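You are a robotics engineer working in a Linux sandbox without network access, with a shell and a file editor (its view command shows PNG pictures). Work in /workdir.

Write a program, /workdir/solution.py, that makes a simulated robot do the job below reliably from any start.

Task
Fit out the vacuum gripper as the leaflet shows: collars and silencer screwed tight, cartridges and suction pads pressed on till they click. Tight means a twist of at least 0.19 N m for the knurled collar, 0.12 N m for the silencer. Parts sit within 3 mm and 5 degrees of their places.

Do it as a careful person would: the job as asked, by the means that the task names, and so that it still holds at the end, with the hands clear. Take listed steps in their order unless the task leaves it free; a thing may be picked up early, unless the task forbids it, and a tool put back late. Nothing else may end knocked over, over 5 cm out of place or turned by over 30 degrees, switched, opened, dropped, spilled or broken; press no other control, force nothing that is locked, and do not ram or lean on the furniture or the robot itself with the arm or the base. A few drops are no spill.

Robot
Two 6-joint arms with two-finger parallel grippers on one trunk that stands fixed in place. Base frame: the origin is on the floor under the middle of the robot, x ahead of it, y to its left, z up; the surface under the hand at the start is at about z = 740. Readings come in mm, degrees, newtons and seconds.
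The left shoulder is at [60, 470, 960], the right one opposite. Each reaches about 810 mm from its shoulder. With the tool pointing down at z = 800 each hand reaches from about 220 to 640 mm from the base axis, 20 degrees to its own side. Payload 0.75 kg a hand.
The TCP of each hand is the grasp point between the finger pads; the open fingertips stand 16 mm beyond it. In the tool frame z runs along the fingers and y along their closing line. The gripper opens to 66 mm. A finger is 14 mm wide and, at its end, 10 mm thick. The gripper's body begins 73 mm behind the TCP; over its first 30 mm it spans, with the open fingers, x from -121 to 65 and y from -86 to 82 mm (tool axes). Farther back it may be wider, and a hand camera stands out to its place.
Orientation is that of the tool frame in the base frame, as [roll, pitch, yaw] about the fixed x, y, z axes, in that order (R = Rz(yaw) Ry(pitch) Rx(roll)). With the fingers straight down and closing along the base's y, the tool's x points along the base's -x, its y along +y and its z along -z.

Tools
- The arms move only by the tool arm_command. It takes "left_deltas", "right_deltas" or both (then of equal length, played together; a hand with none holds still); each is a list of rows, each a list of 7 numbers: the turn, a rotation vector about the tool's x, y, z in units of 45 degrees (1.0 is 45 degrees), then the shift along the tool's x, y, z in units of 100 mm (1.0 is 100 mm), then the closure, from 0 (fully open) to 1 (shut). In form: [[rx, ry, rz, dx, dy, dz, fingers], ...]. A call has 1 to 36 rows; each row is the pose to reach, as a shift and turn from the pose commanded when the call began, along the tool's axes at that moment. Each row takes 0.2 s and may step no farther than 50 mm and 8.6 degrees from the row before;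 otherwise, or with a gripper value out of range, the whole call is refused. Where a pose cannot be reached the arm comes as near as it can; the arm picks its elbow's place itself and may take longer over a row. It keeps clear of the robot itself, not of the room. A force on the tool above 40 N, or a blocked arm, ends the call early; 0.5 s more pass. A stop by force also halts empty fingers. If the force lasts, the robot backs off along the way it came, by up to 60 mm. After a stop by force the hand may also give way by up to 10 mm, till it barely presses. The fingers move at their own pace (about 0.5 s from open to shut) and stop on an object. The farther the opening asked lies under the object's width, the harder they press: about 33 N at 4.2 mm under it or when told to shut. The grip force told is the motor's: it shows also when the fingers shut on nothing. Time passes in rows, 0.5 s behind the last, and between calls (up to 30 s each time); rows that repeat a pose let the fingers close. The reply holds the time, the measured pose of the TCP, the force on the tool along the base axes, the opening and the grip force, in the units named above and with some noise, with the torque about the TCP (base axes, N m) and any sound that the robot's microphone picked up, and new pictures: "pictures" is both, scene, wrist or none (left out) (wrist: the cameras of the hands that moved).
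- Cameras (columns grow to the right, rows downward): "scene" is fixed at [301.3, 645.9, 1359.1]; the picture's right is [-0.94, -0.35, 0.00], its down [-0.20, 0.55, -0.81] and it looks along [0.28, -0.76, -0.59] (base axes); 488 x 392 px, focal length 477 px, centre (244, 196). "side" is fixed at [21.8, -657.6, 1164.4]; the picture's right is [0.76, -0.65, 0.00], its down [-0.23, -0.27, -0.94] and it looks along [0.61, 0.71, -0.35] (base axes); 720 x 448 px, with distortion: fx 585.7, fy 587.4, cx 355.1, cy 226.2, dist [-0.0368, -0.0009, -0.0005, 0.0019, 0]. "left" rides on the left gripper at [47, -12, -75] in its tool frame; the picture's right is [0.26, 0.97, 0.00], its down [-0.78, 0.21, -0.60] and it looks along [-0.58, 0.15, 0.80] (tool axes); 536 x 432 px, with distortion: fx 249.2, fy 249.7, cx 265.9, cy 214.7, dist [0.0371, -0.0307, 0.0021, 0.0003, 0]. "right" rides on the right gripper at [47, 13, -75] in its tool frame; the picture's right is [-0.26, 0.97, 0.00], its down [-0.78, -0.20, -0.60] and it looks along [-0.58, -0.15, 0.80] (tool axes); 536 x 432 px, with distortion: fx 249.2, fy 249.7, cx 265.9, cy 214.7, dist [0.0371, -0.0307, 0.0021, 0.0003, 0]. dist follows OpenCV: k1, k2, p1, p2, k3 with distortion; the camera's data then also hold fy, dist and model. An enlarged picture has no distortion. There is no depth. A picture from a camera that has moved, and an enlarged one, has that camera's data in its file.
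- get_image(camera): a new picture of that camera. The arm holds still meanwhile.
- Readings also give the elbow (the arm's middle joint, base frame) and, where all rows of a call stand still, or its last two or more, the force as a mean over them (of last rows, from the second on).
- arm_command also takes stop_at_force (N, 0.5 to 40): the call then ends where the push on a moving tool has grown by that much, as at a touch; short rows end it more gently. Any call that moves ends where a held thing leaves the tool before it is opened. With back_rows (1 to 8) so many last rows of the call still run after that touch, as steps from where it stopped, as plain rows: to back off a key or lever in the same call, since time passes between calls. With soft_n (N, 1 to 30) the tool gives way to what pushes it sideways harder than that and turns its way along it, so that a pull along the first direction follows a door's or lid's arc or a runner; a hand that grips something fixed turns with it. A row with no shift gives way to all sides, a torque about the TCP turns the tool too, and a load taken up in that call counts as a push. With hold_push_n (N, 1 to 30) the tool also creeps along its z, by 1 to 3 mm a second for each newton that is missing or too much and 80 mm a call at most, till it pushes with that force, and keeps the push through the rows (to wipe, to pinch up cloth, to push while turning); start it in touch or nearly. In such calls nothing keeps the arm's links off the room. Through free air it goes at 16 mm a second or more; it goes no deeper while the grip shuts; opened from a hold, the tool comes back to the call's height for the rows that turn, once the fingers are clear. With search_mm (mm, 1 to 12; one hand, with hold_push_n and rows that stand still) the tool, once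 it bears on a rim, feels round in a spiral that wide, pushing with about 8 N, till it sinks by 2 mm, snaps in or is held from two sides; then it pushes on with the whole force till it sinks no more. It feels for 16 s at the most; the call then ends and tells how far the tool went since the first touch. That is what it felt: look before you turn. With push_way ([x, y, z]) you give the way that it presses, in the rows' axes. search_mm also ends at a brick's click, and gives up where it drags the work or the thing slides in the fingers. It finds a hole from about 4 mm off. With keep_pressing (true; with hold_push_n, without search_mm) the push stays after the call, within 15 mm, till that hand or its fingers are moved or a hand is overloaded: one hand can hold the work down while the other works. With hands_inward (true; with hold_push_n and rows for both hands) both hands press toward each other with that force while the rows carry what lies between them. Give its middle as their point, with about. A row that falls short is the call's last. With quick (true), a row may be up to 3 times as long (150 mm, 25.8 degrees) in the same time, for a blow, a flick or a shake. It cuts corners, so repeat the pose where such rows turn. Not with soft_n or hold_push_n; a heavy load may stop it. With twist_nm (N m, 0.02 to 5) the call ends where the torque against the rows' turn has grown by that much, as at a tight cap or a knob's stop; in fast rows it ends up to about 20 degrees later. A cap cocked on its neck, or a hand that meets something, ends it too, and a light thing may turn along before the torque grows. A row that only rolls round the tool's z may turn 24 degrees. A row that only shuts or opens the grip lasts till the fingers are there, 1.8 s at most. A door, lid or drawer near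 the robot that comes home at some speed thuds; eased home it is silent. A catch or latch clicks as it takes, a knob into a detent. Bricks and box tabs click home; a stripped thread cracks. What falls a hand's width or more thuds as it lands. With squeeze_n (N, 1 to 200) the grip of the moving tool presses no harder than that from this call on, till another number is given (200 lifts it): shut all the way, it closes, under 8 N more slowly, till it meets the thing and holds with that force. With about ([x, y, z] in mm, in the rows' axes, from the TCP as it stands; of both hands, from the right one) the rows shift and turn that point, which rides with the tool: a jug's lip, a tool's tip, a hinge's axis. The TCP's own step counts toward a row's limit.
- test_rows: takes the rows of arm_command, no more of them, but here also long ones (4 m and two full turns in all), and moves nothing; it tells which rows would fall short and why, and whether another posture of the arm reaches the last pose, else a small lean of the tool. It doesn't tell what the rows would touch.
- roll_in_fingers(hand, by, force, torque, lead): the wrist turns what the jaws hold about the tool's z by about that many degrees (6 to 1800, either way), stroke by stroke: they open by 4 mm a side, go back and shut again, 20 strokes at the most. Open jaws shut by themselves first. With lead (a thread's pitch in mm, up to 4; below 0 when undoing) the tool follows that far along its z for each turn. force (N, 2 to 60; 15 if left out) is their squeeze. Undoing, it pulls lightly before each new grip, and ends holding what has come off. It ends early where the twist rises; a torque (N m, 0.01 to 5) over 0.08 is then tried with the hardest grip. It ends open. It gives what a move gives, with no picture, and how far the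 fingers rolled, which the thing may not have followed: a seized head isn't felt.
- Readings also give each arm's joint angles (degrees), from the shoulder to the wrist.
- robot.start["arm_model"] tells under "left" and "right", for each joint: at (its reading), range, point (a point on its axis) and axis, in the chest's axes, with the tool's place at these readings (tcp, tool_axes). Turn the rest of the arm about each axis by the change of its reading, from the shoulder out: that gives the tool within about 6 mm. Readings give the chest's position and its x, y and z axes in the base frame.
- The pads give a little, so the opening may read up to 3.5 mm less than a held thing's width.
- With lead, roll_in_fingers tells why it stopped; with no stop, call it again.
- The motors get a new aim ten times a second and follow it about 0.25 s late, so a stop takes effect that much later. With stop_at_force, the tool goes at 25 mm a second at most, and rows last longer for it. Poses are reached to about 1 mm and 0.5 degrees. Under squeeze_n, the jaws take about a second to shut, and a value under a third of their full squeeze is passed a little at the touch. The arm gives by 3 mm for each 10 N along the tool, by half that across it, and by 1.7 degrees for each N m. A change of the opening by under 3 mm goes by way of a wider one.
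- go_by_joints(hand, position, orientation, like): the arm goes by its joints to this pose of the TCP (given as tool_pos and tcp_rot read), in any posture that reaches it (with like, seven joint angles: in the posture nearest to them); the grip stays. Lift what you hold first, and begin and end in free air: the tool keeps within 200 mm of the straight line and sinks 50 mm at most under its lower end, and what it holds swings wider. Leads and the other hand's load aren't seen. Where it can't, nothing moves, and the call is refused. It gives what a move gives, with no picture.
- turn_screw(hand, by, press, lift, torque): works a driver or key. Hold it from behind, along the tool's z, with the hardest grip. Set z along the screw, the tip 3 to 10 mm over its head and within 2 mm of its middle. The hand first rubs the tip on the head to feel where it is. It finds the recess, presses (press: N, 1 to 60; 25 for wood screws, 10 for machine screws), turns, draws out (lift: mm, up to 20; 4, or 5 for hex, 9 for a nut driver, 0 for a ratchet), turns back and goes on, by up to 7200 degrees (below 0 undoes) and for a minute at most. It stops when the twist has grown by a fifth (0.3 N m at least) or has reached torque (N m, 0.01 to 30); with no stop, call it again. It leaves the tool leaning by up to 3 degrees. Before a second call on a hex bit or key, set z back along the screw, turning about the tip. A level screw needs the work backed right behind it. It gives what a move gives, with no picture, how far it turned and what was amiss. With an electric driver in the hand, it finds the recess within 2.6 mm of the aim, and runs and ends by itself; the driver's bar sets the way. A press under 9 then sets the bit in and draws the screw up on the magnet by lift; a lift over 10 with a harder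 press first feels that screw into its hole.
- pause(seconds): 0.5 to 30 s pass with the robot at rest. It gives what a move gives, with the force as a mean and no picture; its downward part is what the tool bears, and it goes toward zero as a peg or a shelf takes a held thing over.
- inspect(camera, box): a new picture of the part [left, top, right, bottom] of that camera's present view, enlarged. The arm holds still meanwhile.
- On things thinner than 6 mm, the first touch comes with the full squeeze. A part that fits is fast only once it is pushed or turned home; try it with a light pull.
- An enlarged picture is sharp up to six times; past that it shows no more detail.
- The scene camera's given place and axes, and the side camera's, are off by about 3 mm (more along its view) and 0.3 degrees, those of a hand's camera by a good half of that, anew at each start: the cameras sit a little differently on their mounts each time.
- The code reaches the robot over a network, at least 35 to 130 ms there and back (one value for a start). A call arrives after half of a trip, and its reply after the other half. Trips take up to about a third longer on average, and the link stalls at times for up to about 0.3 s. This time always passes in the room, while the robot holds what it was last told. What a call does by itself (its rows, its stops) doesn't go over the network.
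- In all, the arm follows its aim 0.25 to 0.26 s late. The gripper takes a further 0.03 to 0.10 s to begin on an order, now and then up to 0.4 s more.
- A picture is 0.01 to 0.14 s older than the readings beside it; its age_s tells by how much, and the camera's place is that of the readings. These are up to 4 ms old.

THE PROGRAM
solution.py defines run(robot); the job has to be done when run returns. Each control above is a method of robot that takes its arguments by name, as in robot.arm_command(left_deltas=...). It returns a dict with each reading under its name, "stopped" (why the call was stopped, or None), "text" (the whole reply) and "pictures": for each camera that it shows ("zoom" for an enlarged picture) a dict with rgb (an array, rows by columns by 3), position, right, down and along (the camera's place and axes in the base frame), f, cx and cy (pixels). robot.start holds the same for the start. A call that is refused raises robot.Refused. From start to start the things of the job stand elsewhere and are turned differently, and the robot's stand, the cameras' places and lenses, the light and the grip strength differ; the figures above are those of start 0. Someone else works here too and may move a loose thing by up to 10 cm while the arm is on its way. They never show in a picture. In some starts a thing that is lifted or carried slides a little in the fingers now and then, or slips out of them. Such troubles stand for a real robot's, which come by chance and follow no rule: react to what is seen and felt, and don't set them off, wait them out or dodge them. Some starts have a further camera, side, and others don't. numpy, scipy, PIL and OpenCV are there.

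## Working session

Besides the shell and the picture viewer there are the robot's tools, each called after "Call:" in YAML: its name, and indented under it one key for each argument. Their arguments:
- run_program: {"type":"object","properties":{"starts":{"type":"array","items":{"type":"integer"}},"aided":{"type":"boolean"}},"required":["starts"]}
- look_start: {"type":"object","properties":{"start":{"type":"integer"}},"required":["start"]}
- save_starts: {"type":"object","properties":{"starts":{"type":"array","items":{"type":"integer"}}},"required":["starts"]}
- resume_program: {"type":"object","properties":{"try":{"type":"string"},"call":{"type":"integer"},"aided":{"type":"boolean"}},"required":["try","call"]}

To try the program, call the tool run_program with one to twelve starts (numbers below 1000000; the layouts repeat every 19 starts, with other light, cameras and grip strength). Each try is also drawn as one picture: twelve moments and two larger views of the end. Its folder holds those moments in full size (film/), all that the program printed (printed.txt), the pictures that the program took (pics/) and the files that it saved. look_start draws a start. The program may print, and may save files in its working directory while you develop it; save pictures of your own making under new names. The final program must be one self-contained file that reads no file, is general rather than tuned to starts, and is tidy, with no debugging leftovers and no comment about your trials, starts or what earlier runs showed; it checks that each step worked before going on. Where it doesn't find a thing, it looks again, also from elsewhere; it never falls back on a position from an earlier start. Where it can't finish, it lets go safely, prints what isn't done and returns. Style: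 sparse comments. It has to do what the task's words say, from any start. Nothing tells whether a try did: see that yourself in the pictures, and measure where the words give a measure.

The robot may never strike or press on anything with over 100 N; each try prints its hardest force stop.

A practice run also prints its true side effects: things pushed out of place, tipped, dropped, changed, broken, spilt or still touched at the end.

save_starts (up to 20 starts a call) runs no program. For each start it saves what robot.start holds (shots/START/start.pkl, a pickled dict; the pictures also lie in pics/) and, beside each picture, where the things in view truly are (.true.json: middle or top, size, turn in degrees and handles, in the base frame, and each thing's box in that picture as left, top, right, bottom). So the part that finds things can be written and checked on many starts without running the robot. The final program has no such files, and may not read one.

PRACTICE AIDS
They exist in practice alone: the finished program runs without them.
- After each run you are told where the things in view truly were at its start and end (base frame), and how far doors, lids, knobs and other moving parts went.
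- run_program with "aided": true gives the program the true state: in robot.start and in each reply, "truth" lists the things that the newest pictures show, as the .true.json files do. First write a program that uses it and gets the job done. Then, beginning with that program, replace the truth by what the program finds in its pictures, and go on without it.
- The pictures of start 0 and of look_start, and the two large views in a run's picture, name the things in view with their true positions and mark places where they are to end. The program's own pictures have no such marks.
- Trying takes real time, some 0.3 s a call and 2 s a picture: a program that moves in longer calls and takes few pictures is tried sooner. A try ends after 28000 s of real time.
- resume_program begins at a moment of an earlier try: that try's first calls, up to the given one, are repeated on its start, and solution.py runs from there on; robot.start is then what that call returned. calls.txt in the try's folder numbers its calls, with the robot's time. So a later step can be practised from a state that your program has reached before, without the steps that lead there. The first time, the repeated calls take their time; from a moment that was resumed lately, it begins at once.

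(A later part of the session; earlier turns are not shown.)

```bash
cd /workdir && pkill -f t58.py; cat o1.txt o2.txt; ./build.sh; cat src/a_head.py src/b_shape.py src/c_model.py
```

```text
0 [514.  23.] [ 39. 238.] -20 [  49. -208.] -9 100s sil r30 Sl16|eje r30()l12|fil r21|sle l15|sle l0|sle l0()r24|sle l27|col l15 Sl11|col l0 Sl0|col l0()r24 Sr21|col l30 Sr1|lar r0()l15|lar r9()l0|sma r27|sma r6
1 [514.  23.] [  9. 206.] -10 [   0. -188.] -6 116s sil r30 Sl16|eje r21()l12|fil r21|sle l15|sle l0|sle l0()r24|sle l27|col l15 Sl11|col l0 Sl0|col l0()r24 Sr21|col l27 Sr1|lar r0()l15|lar r6()l0|sma r27|sma r6
2 [ 358. -126.] [ 13. 215.] -14 [  77. -200.] 3 39s sil r0 Sr0|eje r0|fil r0|sle r12|sle l3|sle r15|sle l0()r0|col r6 Sr0|col l3 Sl0|col r9 Sr0|col r24 Sr0|lar r0|lar r0|sma r0|sma r0
3 [515.  20.] [ 88. 234.] 20 [  40. -213.] -6 98s sil r30 Sl18|eje r24()l12|fil r21|sle l18|sle l6|sle l18()r24|sle l30|col l18 Sl13|col l0 Sl0|col l0()r24 Sr20|col l30 Sr0|lar r0()l18|lar r6()l3|sma r24|sma r6
4 [410. 121.] [-25. 209.] -30 [  14. -237.] 11 20s sil r30 Sl0|eje r9()l0|fil r24|sle l0|sle l0|sle l9|sle l0|col l0 Sl0|col l0 Sl0|col l9 Sl5|col l0 Sl0|lar l21|lar r0()l0|sma l18|sma r9
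5 [512.  29.] [ 72. 203.] -21 [   6. -241.] 13 61s sil r30 Sl12|eje r12()l6|fil r21|sle l12|sle l9|sle l39|sle l24|col l12 Sl8|col l0 Sl0|col l39 Sr19|col l24 Sr0|lar r0()l12|lar r3()l0|sma r24|sma r6
6 [518.  18.] [ 34. 176.] 0 [  28. -257.] -2 90s sil r30 Sl19|eje r18()l15|fil r21|sle l18|sle l3|sle l15()r24|sle l33|col l18 Sl14|col l0 Sl0|col l0()r24 Sr20|col l33 Sr0|lar r0()l18|lar r9()l0|sma r24|sma r6
7 [515.  20.] [ 26. 216.] 20 [  29. -214.] -25 80s sil r30 Sl18|eje r21()l12|fil r21|sle l18|sle l0|sle l3()r24|sle l30|col l18 Sl13|col l0 Sl0|col l0()r24 Sr19|col l33 Sr0|lar r0()l18|lar r9()l0|sma r24|sma r6
0 [515.  20.] [-10. 209.] 29 [  91. -256.] -27 115s sil r27 Sl18|eje r30()l12|fil r18|sle l18|sle l0|sle l0()r21|sle l30|col l18 Sl13|col l0 Sl0|col l0()r24 Sr18|col l30 Sr0|lar r0()l18|lar r39|sma r24|sma r3
1 [403. -78.] [ -5. 235.] 29 [  40. -246.] 15 106s sil r0 Sr0|eje r0|fil r0|sle l12|sle l0|sle l0()r0|sle l0()r0|col l12 Sl7|col l0 Sl0|col r27 Sr0|col l0()r0 Sr0|lar r18|lar r3|sma r0|sma r0
2 [514.  18.] [-20. 211.] 26 [  38. -245.] 22 115s sil r27 Sl19|eje r18()l15|fil r18|sle l18|sle l0|sle l0()r21|sle l30|col l18 Sl13|col l0 Sl0|col l0()r24 Sr19|col l33 Sr0|lar r0()l18|lar r39|sma r24|sma r3
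3 [453.  61.] [  5. 229.] -4 [  73. -202.] -6 38s sil r24 Sl0|eje r24()l0|fil r15|sle l0|sle l0|sle l27|sle l12|col l0 Sl0|col l0 Sl0|col l27 Sr13|col l12 Sr0|lar r0()l0|lar r6()l0|sma r18|sma r3
4 [518.  18.] [ 49. 218.] -25 [  25. -244.] -3 87s sil r27 Sl18|eje r18()l12|fil r18|sle l18|sle l6|sle l18()r24|sle l30|col l18 Sl13|col l0 Sl0|col l0()r24 Sr19|col l30 Sr0|lar r0()l18|lar r9()l0|sma r24|sma r3
5 [515.  20.] [-24. 213.] 14 [  42. -186.] 2 85s sil r27 Sl16|eje r30()l12|fil r18|sle l15|sle l0|sle l0()r21|sle l27|col l15 Sl10|col l0 Sl0|col l0()r21 Sr18|col l30 Sr0|lar r0()l15|lar r9()l0|sma r21|sma r3
6 [414.  15.] [-31. 185.] 7 [  32. -267.] -12 32s sil r9 Sl1|eje r18|fil r0|sle l0|sle l0|sle l0()r3|sle l18|col l0 Sl0|col l0 Sl0|col l33 Sr0|col l18 Sr0|lar r0()l0|lar r24|sma r3|sma r0
1906 solution.py
"""Fits out the vacuum gripper: silencer, cartridges, sleeves, collars, suction pads."""
from dataclasses import dataclass
from functools import cached_property, lru_cache
from itertools import chain, product

import cv2
import numpy as np
from scipy.spatial.transform import Rotation

cv2.setNumThreads(1)
UP = np.array([0.0, 0.0, 1.0])
DEG = np.pi / 180


def rot(v):
    return cv2.Rodrigues(np.asarray(v, float))[0]


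def rotvec(R):
    return Rotation.from_matrix(R).as_rotvec()


def frame(R=None, p=(0, 0, 0)):
    T = np.eye(4)
    if R is not None:
        T[:3, :3] = R
    T[:3, 3] = p
    return T


def inv(T):
    return frame(T[:3, :3].T, -T[:3, :3].T @ T[:3, 3])


def apply(T, P):
    return np.asarray(P, float) @ T[:3, :3].T + T[:3, 3]


def nudge(T, d):
    """Shift by d[:3] and turn by d[3:] about the frame's own origin, in outer axes."""
    return frame(rot(d[3:]) @ T[:3, :3], T[:3, 3] + d[:3])


def gap(A, B):
    """The nudge that takes B to A."""
    return np.r_[A[:3, 3] - B[:3, 3], rotvec(A[:3, :3] @ B[:3, :3].T)]


def flat(x, y, yaw=0.0, z=0.0):
    return frame(rot(UP * yaw), (x, y, z))


def slant(T):
    return np.arccos(min(abs(T[2, 2]), 1)) / DEG


def standing(T):
    return T[2, 2] > 0.85


def unit(v):
    return v / np.maximum(np.linalg.norm(v, axis=-1, keepdims=True), 1e-9)


def first(row):
    return row[0]


# ---------------------------------------------------------------- shapes

class Shape:
    """Boxes and turned solids, with points along the edges that a camera can see."""

    def __init__(self):
        self.edges = np.zeros((0, 7))
        self.boxes = np.zeros((0, 6))
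        self.cones = np.zeros((0, 7))
        self.blocks = np.zeros((0, 6))
        self.tints = []

    def mark(self, P, tangent, weight):
        rows = np.c_[P, np.broadcast_to(tangent, P.shape), np.full(len(P), weight)]
        self.edges = np.vstack([self.edges, rows])

    def line(self, a, b, n, weight):
        a, b = np.array(a, float), np.array(b, float)
        self.mark(a + ((np.arange(n) + 0.5) / n)[:, None] * (b - a), unit(b - a), weight)

    def box(self, lo, hi, counts, weight):
        self.boxes = np.vstack([self.boxes, np.r_[lo, hi]])
        for k, n in enumerate(counts):
            i, j = (k + 1) % 3, (k + 2) % 3
            for u in (lo[i], hi[i]):
                for v in (lo[j], hi[j]):
                    a, b = np.array(lo, float), np.array(hi, float)
                    a[i] = b[i] = u
                    a[j] = b[j] = v
                    if n:
                        self.line(a, b, n, weight)
        return self

    def circle(self, r, z, n, weight=1.0, at=(0, 0)):
        a = (np.arange(n) + 0.5) * 2 * np.pi / n
        c, s = np.cos(a), np.sin(a)
        self.mark(np.c_[at[0] + r * c, at[1] + r * s, np.full(n, z)], np.c_[-s, c, 0 * a], weight)
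        return self

    def cone(self, r0, z0, r1, z1, n, at=(0, 0)):
        self.cones = np.vstack([self.cones, [at[0], at[1], r0, z0, r1, z1, n]])
        return self

    def tint(self, hue, point):
        self.tints.append((hue, point))
        return self

    def outline(self, eye):
        """Edge points, tangents and weights, with the silhouettes seen from eye."""
        cones = np.repeat(self.cones, self.cones[:, 6].astype(int), axis=0)
        if not len(cones):
            return self.edges
        x, y, r0, z0, r1, z1, _ = cones.T
        u = np.concatenate([(np.arange(n) + 0.5) / max(n, 1) for n in self.cones[:, 6].astype(int)])
        r, z, slope = r0 + u * (r1 - r0), z0 + u * (z1 - z0), (r1 - r0) / (z1 - z0)
        cos = (r + slope * (eye[2] - z)) / np.hypot(eye[0] - x, eye[1] - y)
        rows = [self.edges]
        for side in (-1, 1):
            a = np.arctan2(eye[1] - y, eye[0] - x) + side * np.arccos(np.clip(cos, -1, 1))
            c, s = np.cos(a), np.sin(a)
            rows.append(np.c_[x + r * c, y + r * s, z, unit(np.c_[slope * c, slope * s, 1 + 0 * c]),
                              abs(cos) < 0.85])
        return np.vstack(rows)

    @cached_property
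    def bounds(self):
        x, y, r0, z0, r1, z1, _ = self.cones.T
        r = np.maximum(r0, r1)
        b = np.vstack([self.boxes, self.blocks, np.c_[x - r, y - r, z0, x + r, y + r, z1]])
        return b[:, :3].min(0), b[:, 3:].max(0)

    def distance(self, P, rise=0.0):
        """How far each point stays outside the shape while it rises that far."""
        x, y, r0, z0, r1, z1, _ = self.cones.T
        side = np.hypot(P[:, :1] - x, P[:, 1:2] - y) - np.maximum(r0, r1)
        round_ones = np.stack([side, np.maximum(z0 - rise - P[:, 2:], P[:, 2:] - z1), 0 * side - 99], 2)
        b = np.vstack([self.boxes, self.blocks]) - [0, 0, rise, 0, 0, 0]
        d = np.concatenate([np.maximum(b[:, :3] - P[:, None], P[:, None] - b[:, 3:]), round_ones], 1)
        return (np.linalg.norm(np.maximum(d, 0), axis=2) + np.minimum(d.max(2), 0)).min(1)

    def hides(self, P, eye, skin=0.25):
        """Which of the points P lie behind this shape, seen from eye."""
        d = eye - P
        d = np.where(abs(d) < 1e-6, 1e-6, d)
        hidden = np.zeros(len(P), bool)
        for b in self.boxes:
            t0, t1 = (b[:3] + skin - P) / d, (b[3:] - skin - P) / d
            hidden |= np.maximum(np.minimum(t0, t1).max(1), 0) < np.minimum(np.maximum(t0, t1).min(1), 1)
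        if len(self.cones):
            x, y, r0, z0, r1, z1, _ = self.cones.T
            t0, t1 = (z0 + skin - P[:, 2:]) / d[:, 2:], (z1 - skin - P[:, 2:]) / d[:, 2:]
            lo, hi = np.maximum(np.minimum(t0, t1), 0), np.minimum(np.maximum(t0, t1), 1)
            ex, ey, dx, dy = P[:, :1] - x, P[:, 1:2] - y, d[:, :1], d[:, 1:2]
            t = np.clip(-(ex * dx + ey * dy) / (dx * dx + dy * dy), lo, hi)
            r = r0 + (r1 - r0) * (P[:, 2:] + t * d[:, 2:] - z0) / (z1 - z0) - skin
            hidden |= ((lo < hi) & ((ex + t * dx) ** 2 + (ey + t * dy) ** 2 < r * r)).any(1)
        return hidden


# ---------------------------------------------------------------- the things of the job (mm)

TABLE = 740.0
TOP = 64.0
POSTS = [(x, y) for y in (88, -88) for x in (50, -50)]
RED, ORANGE, BRASS, YELLOW, BLUE = 1, 19, 43, 52, 219
HERE = np.eye(4)


def frame_shape():
    s = Shape().box((-22, -74, TOP - 22), (22, 74, TOP - 0.5), (0, 30, 0), 0.7)
    s.box((-49.3, -59.6, 0), (49.3, 59.6, 8), (18, 20, 0), 0.5).cone(24, 8, 24, 42, 0)
    s.box((-67.8, 73.5, TOP - 18), (67.8, 102.8, TOP), (26, 6, 4), 0.7)
    s.box((-67.8, -102.8, TOP - 18), (67.8, -73.5, TOP), (26, 6, 4), 0.7)
    for at in POSTS:
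        s.cone(4.9, TOP, 4.9, TOP + 35.5, 12, at).circle(4.9, TOP, 14, 0.7, at)
        s.cone(4.0, TOP + 41, 1.9, TOP + 48.2, 4, at).circle(1.9, TOP + 48.2, 10, 0.7, at)
    for hue, y, bore in ((RED, 44, 9.1), (YELLOW, -44, 6.5)):
        s.circle(13.3, TOP + 0.2, 36, 1.5, (0, y)).circle(bore, TOP + 0.2, 24, 1.0, (0, y))
        for x in (-11, 11):
            s.tint(hue, (x, y, TOP)).tint(hue, (0, y + x, TOP))
    return s.circle(5.1, TOP - 0.7, 16)


def ring_shape(r, h, hue):
    s = Shape().cone(r, 0, r, h, int(h / 3)).tint(hue, (0, 0, h / 2))
    return s.circle(r - 0.4, 0, 26).circle(r - 0.4, h, 26).circle(5, h, 16, 0.6)


def pad_shape(lip, ridge):
    s = Shape().cone(8, 0, 8, 11, 4).circle(8, 0, 20).cone(ridge - 5, 11, ridge - 5, 35, 0)
    for z in (16.4, 24.8):
        s.cone(ridge, z - 1, ridge, z + 1, 0).circle(ridge, z, 36)
    return s.cone(lip, 35, lip, 36, 0).circle(lip, 36, 44).circle(2.7, 30, 14)


def cartridge_shape(h, stub, hue):
    s = Shape().cone(stub, 0, stub, 16, 4).cone(10.3, 16, 10.3, h - 1.5, 8).tint(hue, (0, 0, h - 8))
    return s.circle(10.3, 16, 26).circle(8.6, h, 26, 0.6).circle(3.8, h, 14)


def silencer_shape():
    s = Shape().cone(4.9, 0, 4.9, 8, 3).cone(9, 8, 9, 14, 0).cone(10, 14, 10, 50.5, 12)
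    return s.circle(7.6, 52, 26, 0.6).circle(9.9, 50, 26).circle(10, 14, 26, 0.5)


def leaflet_shape():
    s = Shape()
    s.line((0, -210, 2), (0, 210, 2), 50, 1.0)
    for y in (-210, 210):
        s.line((0, y, 2), (150, y, 262), 25, 1.0)
    s.blocks = np.array([(0.577 * z - 5, -215, z, 260, 215, z + 22) for z in range(0, 264, 22)], float)
    return s


SHAPES = {
    "frame": frame_shape(),
    "leaflet": leaflet_shape(),
    "sleeve board": Shape().box((-114.5, -64.5, 0), (114.5, 64.5, 14.2), (40, 24, 3), 0.6),
    "pad board": Shape().box((-114.4, -74.5, 0), (51, 74.5, 14), (30, 26, 3), 0.6)
    .box((51, -74.5, 0), (114.4, 74.5, 26), (12, 26, 4), 0.6),
    "sleeve": ring_shape(9.5, 22, BLUE),
    "collar": ring_shape(12.5, 12, BRASS),
    "large pad": pad_shape(21, 19.2),
    "small pad": pad_shape(15, 13.7).tint(ORANGE, (0, 0, 30)),
    "ejector": cartridge_shape(42, 7.5, RED),
    "filter": cartridge_shape(36, 6, YELLOW),
    "silencer": silencer_shape(),
}
STOCK = {
    "sleeve board": [("collar" if x < 0 else "sleeve", x, y, 14) for x in (-84, -28, 28, 84) for y in (-30, 30)],
    "pad board": [("large pad", -78, -36, 14), ("large pad", -4, 36, 14), ("small pad", -78, 36, 14),
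                  ("small pad", -4, -36, 14), ("ejector", 80, 48, 10), ("silencer", 80, 0, 18),
                  ("filter", 80, -48, 10)],
}

for board, stock in STOCK.items():
    for _, x, y, z in stock:
        if z == 14:
            SHAPES[board].cone(4, z, 4, z + 10, 0, (x, y))

LEAFLET = [("silencer", (0, 0)), ("ejector", (0, 44)), ("filter", (0, -44))] + [
    (kind, at) for kind, posts in (("sleeve", POSTS), ("collar", POSTS), ("large pad", POSTS[:2]),
                                   ("small pad", POSTS[2:])) for at in posts]


@dataclass
class Part:
    """Sizes of a part, and the heights of its foot over the fixture as it goes on."""
    width: float
    height: float
    pinch: float
    mouth: float
    rest: float
    home: float
    high: float = None
    clicks: bool = False
    pitch: float = 0.0
    turn_at: float = 0.0
    light: float = 0.0
    twist: float = 0.0
    tight: float = 0.0
    hue: float = None
    painted: float = 99.0
    reversible: bool = False
    topples: float = 0.0

    @property
    def depth(self):
        return self.mouth - self.rest

    @property
    def turns(self):
        return (self.rest - self.home) / self.pitch

    @property
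    def upside_down(self):
        return frame(rot((np.pi, 0, 0)), UP * self.height)

    @property
    def lying(self):
        return frame(rot((0, np.pi / 2, 0)), (-self.height / 2, 0, self.width / 2))


PARTS = {
    "silencer": Part(20, 52, 24, 0, -3, -8, high=35, pitch=1.6, turn_at=41, light=13, twist=0.17, tight=0.135,
                     hue=BRASS, painted=14),
    "ejector": Part(20.6, 42, 24, 0, -16, -16, high=33, clicks=True, hue=RED),
    "filter": Part(20.6, 36, 22, 0, -16, -16, high=28, clicks=True, hue=YELLOW),
    "sleeve": Part(19, 22, 6, 48, 0, 0, high=13, hue=BLUE, reversible=True, topples=12),
    "collar": Part(25, 12, 2, 48, 31, 22, pitch=1.5, turn_at=3, light=9, twist=0.28, tight=0.21, hue=BRASS,
                   reversible=True, topples=28),
    "large pad": Part(42, 36, 15, 48, 36, 36, clicks=True),
    "small pad": Part(30, 36, 15, 48, 36, 36, clicks=True, hue=ORANGE),
}


@lru_cache(maxsize=None)
def innards(kind):
    """Points all through a part, and the shape of that portion of it which lacks its hue."""
    cones, plain = SHAPES[kind].cones, Shape()
    plain.cones = cones[cones[:, 5] > PARTS[kind].painted]
    return np.array([(0.7 * r * x, 0.7 * r * y, z0 + u * (z1 - z0)) for _, _, r, z0, _, z1, _ in cones
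                     for x, y in ((1, 0), (0, 1), (-1, 0), (0, -1)) for u in (0.25, 0.75)]), plain


def resting_ways(kind):
    """The poses in which a fallen part can lie on a level surface, each with the headings that differ."""
    spec = PARTS[kind]
    ways = [(HERE, [0.0])] + [(spec.upside_down, [0.0])] * (not spec.reversible)
    return ways + [(spec.lying, np.arange(0, 180 * len(ways), 15) * DEG)]


# Edges of one finger, in tool axes from the middle of the opening; the tips pinch at PINCH.
TIP_NEAR, TIP_FAR, TIP_SLOT = (8.28, 0.28, 17.72), (-1.51, -0.12, 16.32), (1.87, 1.97, -0.94)
FINGER_EDGES = [(TIP_FAR, TIP_NEAR, 6), (TIP_FAR, (-17.98, 4.44, -30), 22), (TIP_NEAR, (17.04, 5.49, -30), 14),
                (TIP_NEAR, (17.7, 22.37, -30), 20), (TIP_SLOT, (7.86, 4.69, -30), 12),
                (TIP_SLOT, (-8.04, 4.64, -30), 12)]
FINGER_SECTIONS = [(17.7, -1.8, 8.5, 0, 2), (-36, -20.5, 19.5, 4.5, 25), (-46, -30, 28, 5, 26), (-70, -30, 28, 6, 26)]
PINCH = np.array([3.0, 0.0, 16.5])


def finger_shape(opening):
    s = Shape()
    for side in (-1, 1):
        for a, b, n in FINGER_EDGES:
            s.line(*((np.array([a, b]) + [0, opening / 2, 0]) * [1, side, 1]), n, 1.0)
    return s


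def finger_pieces(opening):
    """The corners of the convex pieces of both fingers."""
    return [np.array([(x, side * (opening / 2 + y), z) for z, *xy in piece for x in xy[:2] for y in xy[2:]])
            for side in (-1, 1) for piece in (FINGER_SECTIONS[:2], FINGER_SECTIONS[1:])]


@lru_cache(maxsize=None)
def hand_points(hand, opening):
    """Points all over the gripper, each with the room that it is to keep."""
    side = 1 if hand == "right" else -1
    boxes = [(-25, -86, -103, 25, 86, -72), (-38, -50, -103, 38, 50, -96), (42, 0, -95, 66, 28 * side, -70),
             (-125, -23, -145, -65, 23, -95), (-65, -23, -145, 35, 23, -110)]
    slices = [(z, -42, 42, -42, 42, 20) for z in range(-240, -150, 20)]
    for x0, y0, z0, x1, y1, z1 in boxes:
        slices += [(z, x0, x1, y0, y1, 9) for z in np.linspace(z0, z1, 4)]
    sections = np.array(FINGER_SECTIONS[::-1])
    for z in np.r_[17.7:-73:-6]:
        x0, x1, y0, y1 = (np.interp(z, sections[:, 0], sections[:, k]) for k in range(1, 5))
        slices += [(z, x0, x1, way * (opening / 2 + y0), way * (opening / 2 + y1), 8) for way in (-1, 1)]
    P = np.array([(x, y, z) for z, x0, x1, y0, y1, step in slices
                  for x in np.linspace(x0, x1, int(abs(x1 - x0) / step) + 2)
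                  for y in np.linspace(y0, y1, int(abs(y1 - y0) / step) + 2)])
    return P, np.interp(P[:, 2], (-70, 0, 12), (10, 3, 0))
```

```bash
cd /workdir && cat src/d_see.py src/e_hunt.py
```

```text
# ---------------------------------------------------------------- seeing

class View:
    """One picture with its lens."""

    def __init__(self, pic):
        self.rgb = pic["rgb"]
        self.focal = np.array([pic["f"], pic.get("fy", pic["f"])])
        self.centre = np.array([pic["cx"], pic["cy"]]) - 0.5
        self.dist = pic.get("dist", [0] * 5)
        u, _, vt = np.linalg.svd(np.array([pic["right"], pic["down"], pic["along"]], float).T)
        self.pose = frame(u @ vt, pic["position"])
        self.size = np.array(self.rgb.shape[1::-1])
        self.tone = cv2.GaussianBlur(np.sqrt(self.rgb.astype(np.float32) + 12), (0, 0), 0.7)
        self.maps, self.hues, self.fingers = None, {}, ()

    def pixels(self, Q):
        x, y = (Q[:, :2] / np.maximum(Q[:, 2:], 1.0)).T
        k1, k2, p1, p2, k3 = self.dist
        r2 = np.minimum(x * x + y * y, 2.5)
        g = 1 + r2 * (k1 + r2 * (k2 + r2 * k3))
        return self.focal * np.c_[x * g + 2 * p1 * x * y + p2 * (r2 + 2 * x * x),
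                                  y * g + p1 * (r2 + 2 * y * y) + 2 * p2 * x * y] + self.centre

    def tint_map(self, hue):
        """A half-size map of where the picture has this hue."""
        if hue not in self.hues:
            h, s, v = cv2.split(cv2.cvtColor(self.rgb.astype(np.float32) / 255, cv2.COLOR_RGB2HSV))
            like = np.exp(-0.5 * (((h - hue + 180) % 360 - 180) / 9) ** 2) * np.clip((s - 0.25) / 0.2, 0, 1)
            like = cv2.dilate(cv2.blur(like * (v > 0.12), (2, 2)), np.ones((5, 5), np.uint8))
            self.hues[hue] = np.pad(like[::2, ::2], 1)
        return self.hues[hue]

    def tinted(self, hue, Q):
        at = (self.pixels(Q) / 2 + 1).astype(np.float32)[None]
        return cv2.remap(self.tint_map(hue), at, None, cv2.INTER_LINEAR)[0]

    def crossings(self, uv, normal, reach):
        """Offsets and strengths of the edges met along each normal."""
        steps = np.arange(-reach - 1, reach + 2)[None, :, None] * normal[:, None]
        along = np.c_[-normal[:, 1], normal[:, 0]]
        strip = sum(cv2.remap(self.tone, ((uv + o * along)[:, None] + steps).astype(np.float32), None,
                              cv2.INTER_LINEAR, borderMode=cv2.BORDER_REPLICATE) for o in (-1.2, 0, 1.2))
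        g = np.linalg.norm(strip[:, 2:] - strip[:, :-2], axis=2) / 3
        a, b, c = g[:, :-2], g[:, 1:-1], g[:, 2:]
        peak = (b > a) & (b >= c)
        offset = np.arange(1 - reach, reach) + peak * 0.5 * (a - c) / np.minimum(a - 2 * b + c, -1e-6)
        strength = peak * b * b / (b * b + 0.6)
        keep = np.argsort(-strength, axis=1)[:, :6]
        return np.take_along_axis(offset, keep, 1), np.take_along_axis(strength, keep, 1)

    def edge_maps(self):
        """Half-size maps of edge strength for six directions, less their clutter."""
        if self.maps is None:
            gx, gy = (cv2.Sobel(self.tone, cv2.CV_32F, *o, scale=0.25) for o in ((1, 0), (0, 1)))
            xx, yy, xy = (gx * gx).sum(2), (gy * gy).sum(2), (gx * gy).sum(2)
            size, angle = np.hypot(xx - yy, 2 * xy), np.arctan2(2 * xy, xx - yy)
            maps = []
            for k in range(6):
                m = size / (size + 1.2) * np.maximum(np.cos(angle - k * np.pi / 3), 0) ** 2
                m = cv2.dilate(m.astype(np.float32), np.ones((3, 3), np.uint8))[::2, ::2]
                maps.append(np.pad(cv2.GaussianBlur(m, (0, 0), 1.0) - cv2.GaussianBlur(m, (0, 0), 6), 1))
            self.maps = np.array(maps)
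        return self.maps


class Body:
    """Shapes that move together. free holds, as columns, the nudges it may be off by (one sigma)."""

    def __init__(self, pose, items, free=None):
        self.pose, self.items = pose, items
        self.free = np.zeros((6, 0)) if free is None else free


def on_table(shift, turn=0.0):
    return np.diag([shift, shift, 0, 0, 0, turn * DEG])[:, [0, 1, 5]]


def behind_fingers(Q, fingers, margin):
    """Which points (camera axes) the convex pieces of the fingers cover."""
    xy = Q[:, :2] / np.maximum(Q[:, 2:], 1.0)
    covered = np.zeros(len(Q), bool)
    for V in fingers:
        H = cv2.convexHull((V[:, :2] / V[:, 2:]).astype(np.float32))[:, 0].astype(float)
        side = unit(np.roll(H, -1, 0) - H)
        out = np.c_[side[:, 1], -side[:, 0]]
        covered |= (xy @ out.T - (H * out).sum(1) < margin).all(1)
    return covered


class Fit:
    """Lays the edges of some bodies onto a picture, by moving the camera and the bodies."""

    def __init__(self, view, eye, free, bodies, screens=(), margin=0.02):
        self.view, self.eye0, self.bodies = view, eye, bodies
        self.frees = [free] + [b.free for b in bodies]
        self.cuts = np.cumsum([0] + [f.shape[1] for f in self.frees])
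        self.screens, self.margin = list(screens), margin
        self.put(np.zeros(self.cuts[-1]))
        self.score, self.spread = 0.0, np.eye(self.cuts[-1])
        self.hits = self.weights = np.zeros(0)
        self.owner = np.zeros((0, 2), int)

    def put(self, x):
        self.x = x
        moves = [f @ x[a:b] for f, a, b in zip(self.frees, self.cuts, self.cuts[1:])]
        self.eye = nudge(self.eye0, moves[0])
        self.poses = [nudge(b.pose, m) for b, m in zip(self.bodies, moves[1:])]

    def visible(self, P, solids):
        """Which of the points are in the picture, and hidden by neither the fingers nor the solids."""
        Q = apply(inv(self.eye), P)
        uv = self.view.pixels(Q)
        seen = (Q[:, 2] > 20) & (uv > 4).all(1) & (uv < self.view.size - 5).all(1)
        seen &= ~behind_fingers(Q, self.view.fingers, self.margin)
        for shape, pose in solids:
            k, back = np.flatnonzero(seen), inv(pose)
            seen[k] = ~shape.hides(apply(back, P[k]), apply(back, self.eye[:3, 3]))
        return seen

    def sample(self):
        """Picks the edge points that are in plain view."""
        solids, rows = list(self.screens), [np.zeros((0, 9))]
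        for i, (body, pose) in enumerate(zip(self.bodies, self.poses)):
            for j, (shape, place) in enumerate(body.items):
                solids.append((shape, pose @ place))
                e = shape.outline(apply(inv(pose @ place), self.eye[:3, 3]))
                e = e[e[:, 6] > 0]
                rows.append(np.c_[apply(place, e[:, :3]), e[:, 3:6] @ place[:3, :3].T, e[:, 6],
                                  np.full(len(e), i), np.full(len(e), j)])
        self.take(np.vstack(rows))
        self.take(self.rows[self.visible(self.placed()[0], solids)])
        return len(self.rows) >= 12

    def take(self, rows):
        self.rows, self.weights, self.owner = rows, rows[:, 6], rows[:, 7:].astype(int)
        self.hits = np.zeros(len(rows))

    def placed(self):
        T = np.array(self.poses)[self.owner[:, 0]]
        arm, tangent = (np.einsum("nij,nj->ni", T[:, :3, :3], self.rows[:, k:k + 3]) for k in (0, 3))
        return arm + T[:, :3, 3], tangent, arm

    def flow(self):
        """Pixels of the points, their normals, and how they move with each unknown."""
        P, tangent, arm = self.placed()
        to_eye = inv(self.eye)
        Q = apply(to_eye, P)
        uv = self.view.pixels(Q)
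        G = np.stack([(self.view.pixels(Q + 0.01 * a) - uv) / 0.01 for a in self.eye[:3, :3]], 2)
        t = unit(np.einsum("nij,nj->ni", G, tangent))
        J = np.zeros((len(P), 2, len(self.x)))
        for i, (free, a, b) in enumerate(zip(self.frees, self.cuts, self.cuts[1:])):
            if b > a:
                k = self.owner[:, 0] == i - 1 if i else slice(None)
                lever = arm[k] if i else P - self.eye[:3, 3]
                J[k, :, a:b] = (1 if i else -1) * np.concatenate([G[k], np.cross(lever[:, None], G[k])], 2) @ free
        return uv, np.c_[t[:, 1], -t[:, 0]], J

    def settle(self, widths):
        uv, normal, J = self.flow()
        offsets, strengths = self.view.crossings(uv, normal, int(2.2 * widths[0]) + 2)
        J = np.einsum("ni,nij->nj", normal, J)
        step = np.zeros(len(self.x))
        for width in widths:
            miss = offsets - (J @ step)[:, None]
            w = strengths * np.exp(-0.5 * (miss / width) ** 2)
            self.hits = w.max(1)
            w *= (self.weights / (w.sum(1) + 0.25) / max(width, 1.5) ** 2)[:, None]
            H = J.T @ (J * w.sum(1)[:, None]) + np.eye(len(step))
            step = np.linalg.solve(H, J.T @ (w * offsets).sum(1) - self.x)
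        self.spread = np.linalg.inv(H)
        self.put(self.x + step)
        self.score = float(self.hits @ self.weights / self.weights.sum())

    def guesses(self, count):
        """The best places on a grid along the directions in which the picture is least sure."""
        uv, normal, J = (a[::1 + len(self.rows) // 350] for a in self.flow())
        _, size, ways = np.linalg.svd(J.reshape(-1, J.shape[2]) / np.sqrt(len(J)), full_matrices=False)
        steps = np.ceil(2.8 * size[:4] / 3.5).astype(int)
        while np.prod(2 * steps + 1) > 7000:
            steps = np.floor(steps * 0.9).astype(int)
        grid = np.stack(np.meshgrid(*[np.arange(-n, n + 1) * 2.8 / max(n, 1) for n in steps]), -1)
        grid = grid.reshape(-1, len(steps))
        grid = grid[(grid ** 2).sum(1) < 11] @ ways[:len(steps)]
        maps = self.view.edge_maps()
        at = (uv / 2 + 1.5).astype(np.float32) + np.tensordot(grid.astype(np.float32) / 2, J.astype(np.float32), (1, 2))
        col, row = (np.clip(at[..., k], 0, maps.shape[2 - k] - 1).astype(np.int32) for k in (0, 1))
        way = np.round(np.arctan2(normal[:, 1], normal[:, 0]) * 6 / np.pi).astype(int) % 6
        worth = maps[way, row, col].mean(1) - 0.002 * (grid ** 2).sum(1)
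        found = []
        for _ in range(count):
            k = worth.argmax()
            if np.isfinite(worth[k]):
                found.append(self.x + grid[k])
            worth[np.linalg.norm((grid - grid[k]) @ ways.T * size, axis=1) < 8] = -np.inf
        return found

    def run(self, tries=3):
        if not self.sample():
            return self
        results = []
        for x in [self.x] + (self.guesses(tries) if tries else []):
            self.put(x)
            self.settle((5, 4, 3, 2.5, 2))
            self.settle((2.5, 2, 1.5, 1.2))
            results.append((self.score - 0.002 * self.x @ self.x, len(results), self.x))
        self.put(max(results)[2])
        self.score = 0.0
        if self.sample():
            self.settle((2.5, 2, 1.5, 1.2))
            self.settle((1.2, 1.0, 1.0))
        return self.run(8) if 0 < tries < 8 and self.score < 0.55 else self

    def support(self, body, item=None):
        """The share of a body's, or of one item's, edges that the picture bears out, and their number."""
        k = self.owner[:, 0] == body
        if item is not None:
            k &= self.owner[:, 1] == item
        return float(self.hits[k] @ self.weights[k] / max(self.weights[k].sum(), 1e-6)), int(k.sum())


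def hunt(view, items, centre, span, yaws, count, step=4.0):
    """The likeliest poses on the table of a body, within span of centre."""
    to_eye, eye = inv(view.pose), view.pose[:3, 3]
    (fx, fy), (cx, cy) = view.focal, view.centre
    lens = np.array([[fx / 2, 0, cx / 2 + 1], [0, fy / 2, cy / 2 + 1], [0, 0, 1]]) @ to_eye[:3]
    size = tuple(int(2 * s / step) + 1 for s in span)
    corner = np.array([-span[0], -span[1], 0])

    def swept(image, point):
        H = lens @ np.c_[[step, 0, 0, 0], [0, step, 0, 0], np.r_[point + corner, 1]]
        return cv2.warpPerspective(image, H, size, flags=cv2.WARP_INVERSE_MAP | cv2.INTER_LINEAR)

    worth = np.zeros((len(yaws), size[1], size[0]), np.float32)
    for total, yaw in zip(worth, yaws):
        pose = flat(centre[0], centre[1], yaw, TABLE)
        placed = [(shape, pose @ place) for shape, place in items]
        edges = [(T, s.outline(apply(inv(T), eye))) for s, T in placed]
        E = np.vstack([np.c_[apply(T, e[:, :3]), e[:, 3:6] @ T[:3, :3].T][e[:, 6] > 0] for T, e in edges])
        for shape, T in placed:
            E = E[~shape.hides(apply(inv(T), E[:, :3]), apply(inv(T), eye))]
        E = E[::1 + len(E) // 130]
        way = view.pixels(apply(to_eye, E[:, :3] + E[:, 3:])) - view.pixels(apply(to_eye, E[:, :3]))
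        for point, k in zip(E[:, :3], np.round(np.arctan2(-way[:, 0], way[:, 1]) * 6 / np.pi).astype(int) % 6):
            total += swept(view.edge_maps()[k], point) / len(E)
        tints = [(hue, apply(T, point)) for shape, T in placed for hue, point in shape.tints]
        for hue, point in tints:
            total += swept(view.tint_map(hue), point) * 0.2 / max(len(tints), 4)
    found = []
    for _ in range(count):
        k, row, col = np.unravel_index(worth.argmax(), worth.shape)
        found.append(flat(centre[0] - span[0] + col * step, centre[1] - span[1] + row * step, yaws[k], TABLE))
        near = np.cos(np.asarray(yaws) - yaws[k]) > np.cos(20 * DEG)
        worth[near, max(row - 4, 0):row + 5, max(col - 4, 0):col + 5] = -1
    return found


def find(view, items, centre, span, yaws):
    """The pose of a body in a fixed camera's picture, and how well the picture bears it out."""
    best = (0.0, None)
    for pose in hunt(view, items, centre, span, yaws, 4):
        fit = Fit(view, view.pose, np.zeros((6, 0)), [Body(pose, items, on_table(5, 3))]).run(0)
        tints = [view.tinted(hue, apply(inv(view.pose) @ fit.poses[0] @ place, [point]))[0]
                 for shape, place in items for hue, point in shape.tints]
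        score = fit.score + 0.3 * (np.mean(tints) - 0.8 if tints else 0)
        best = max(best, (score, fit.poses[0]), key=first)
    return best
```

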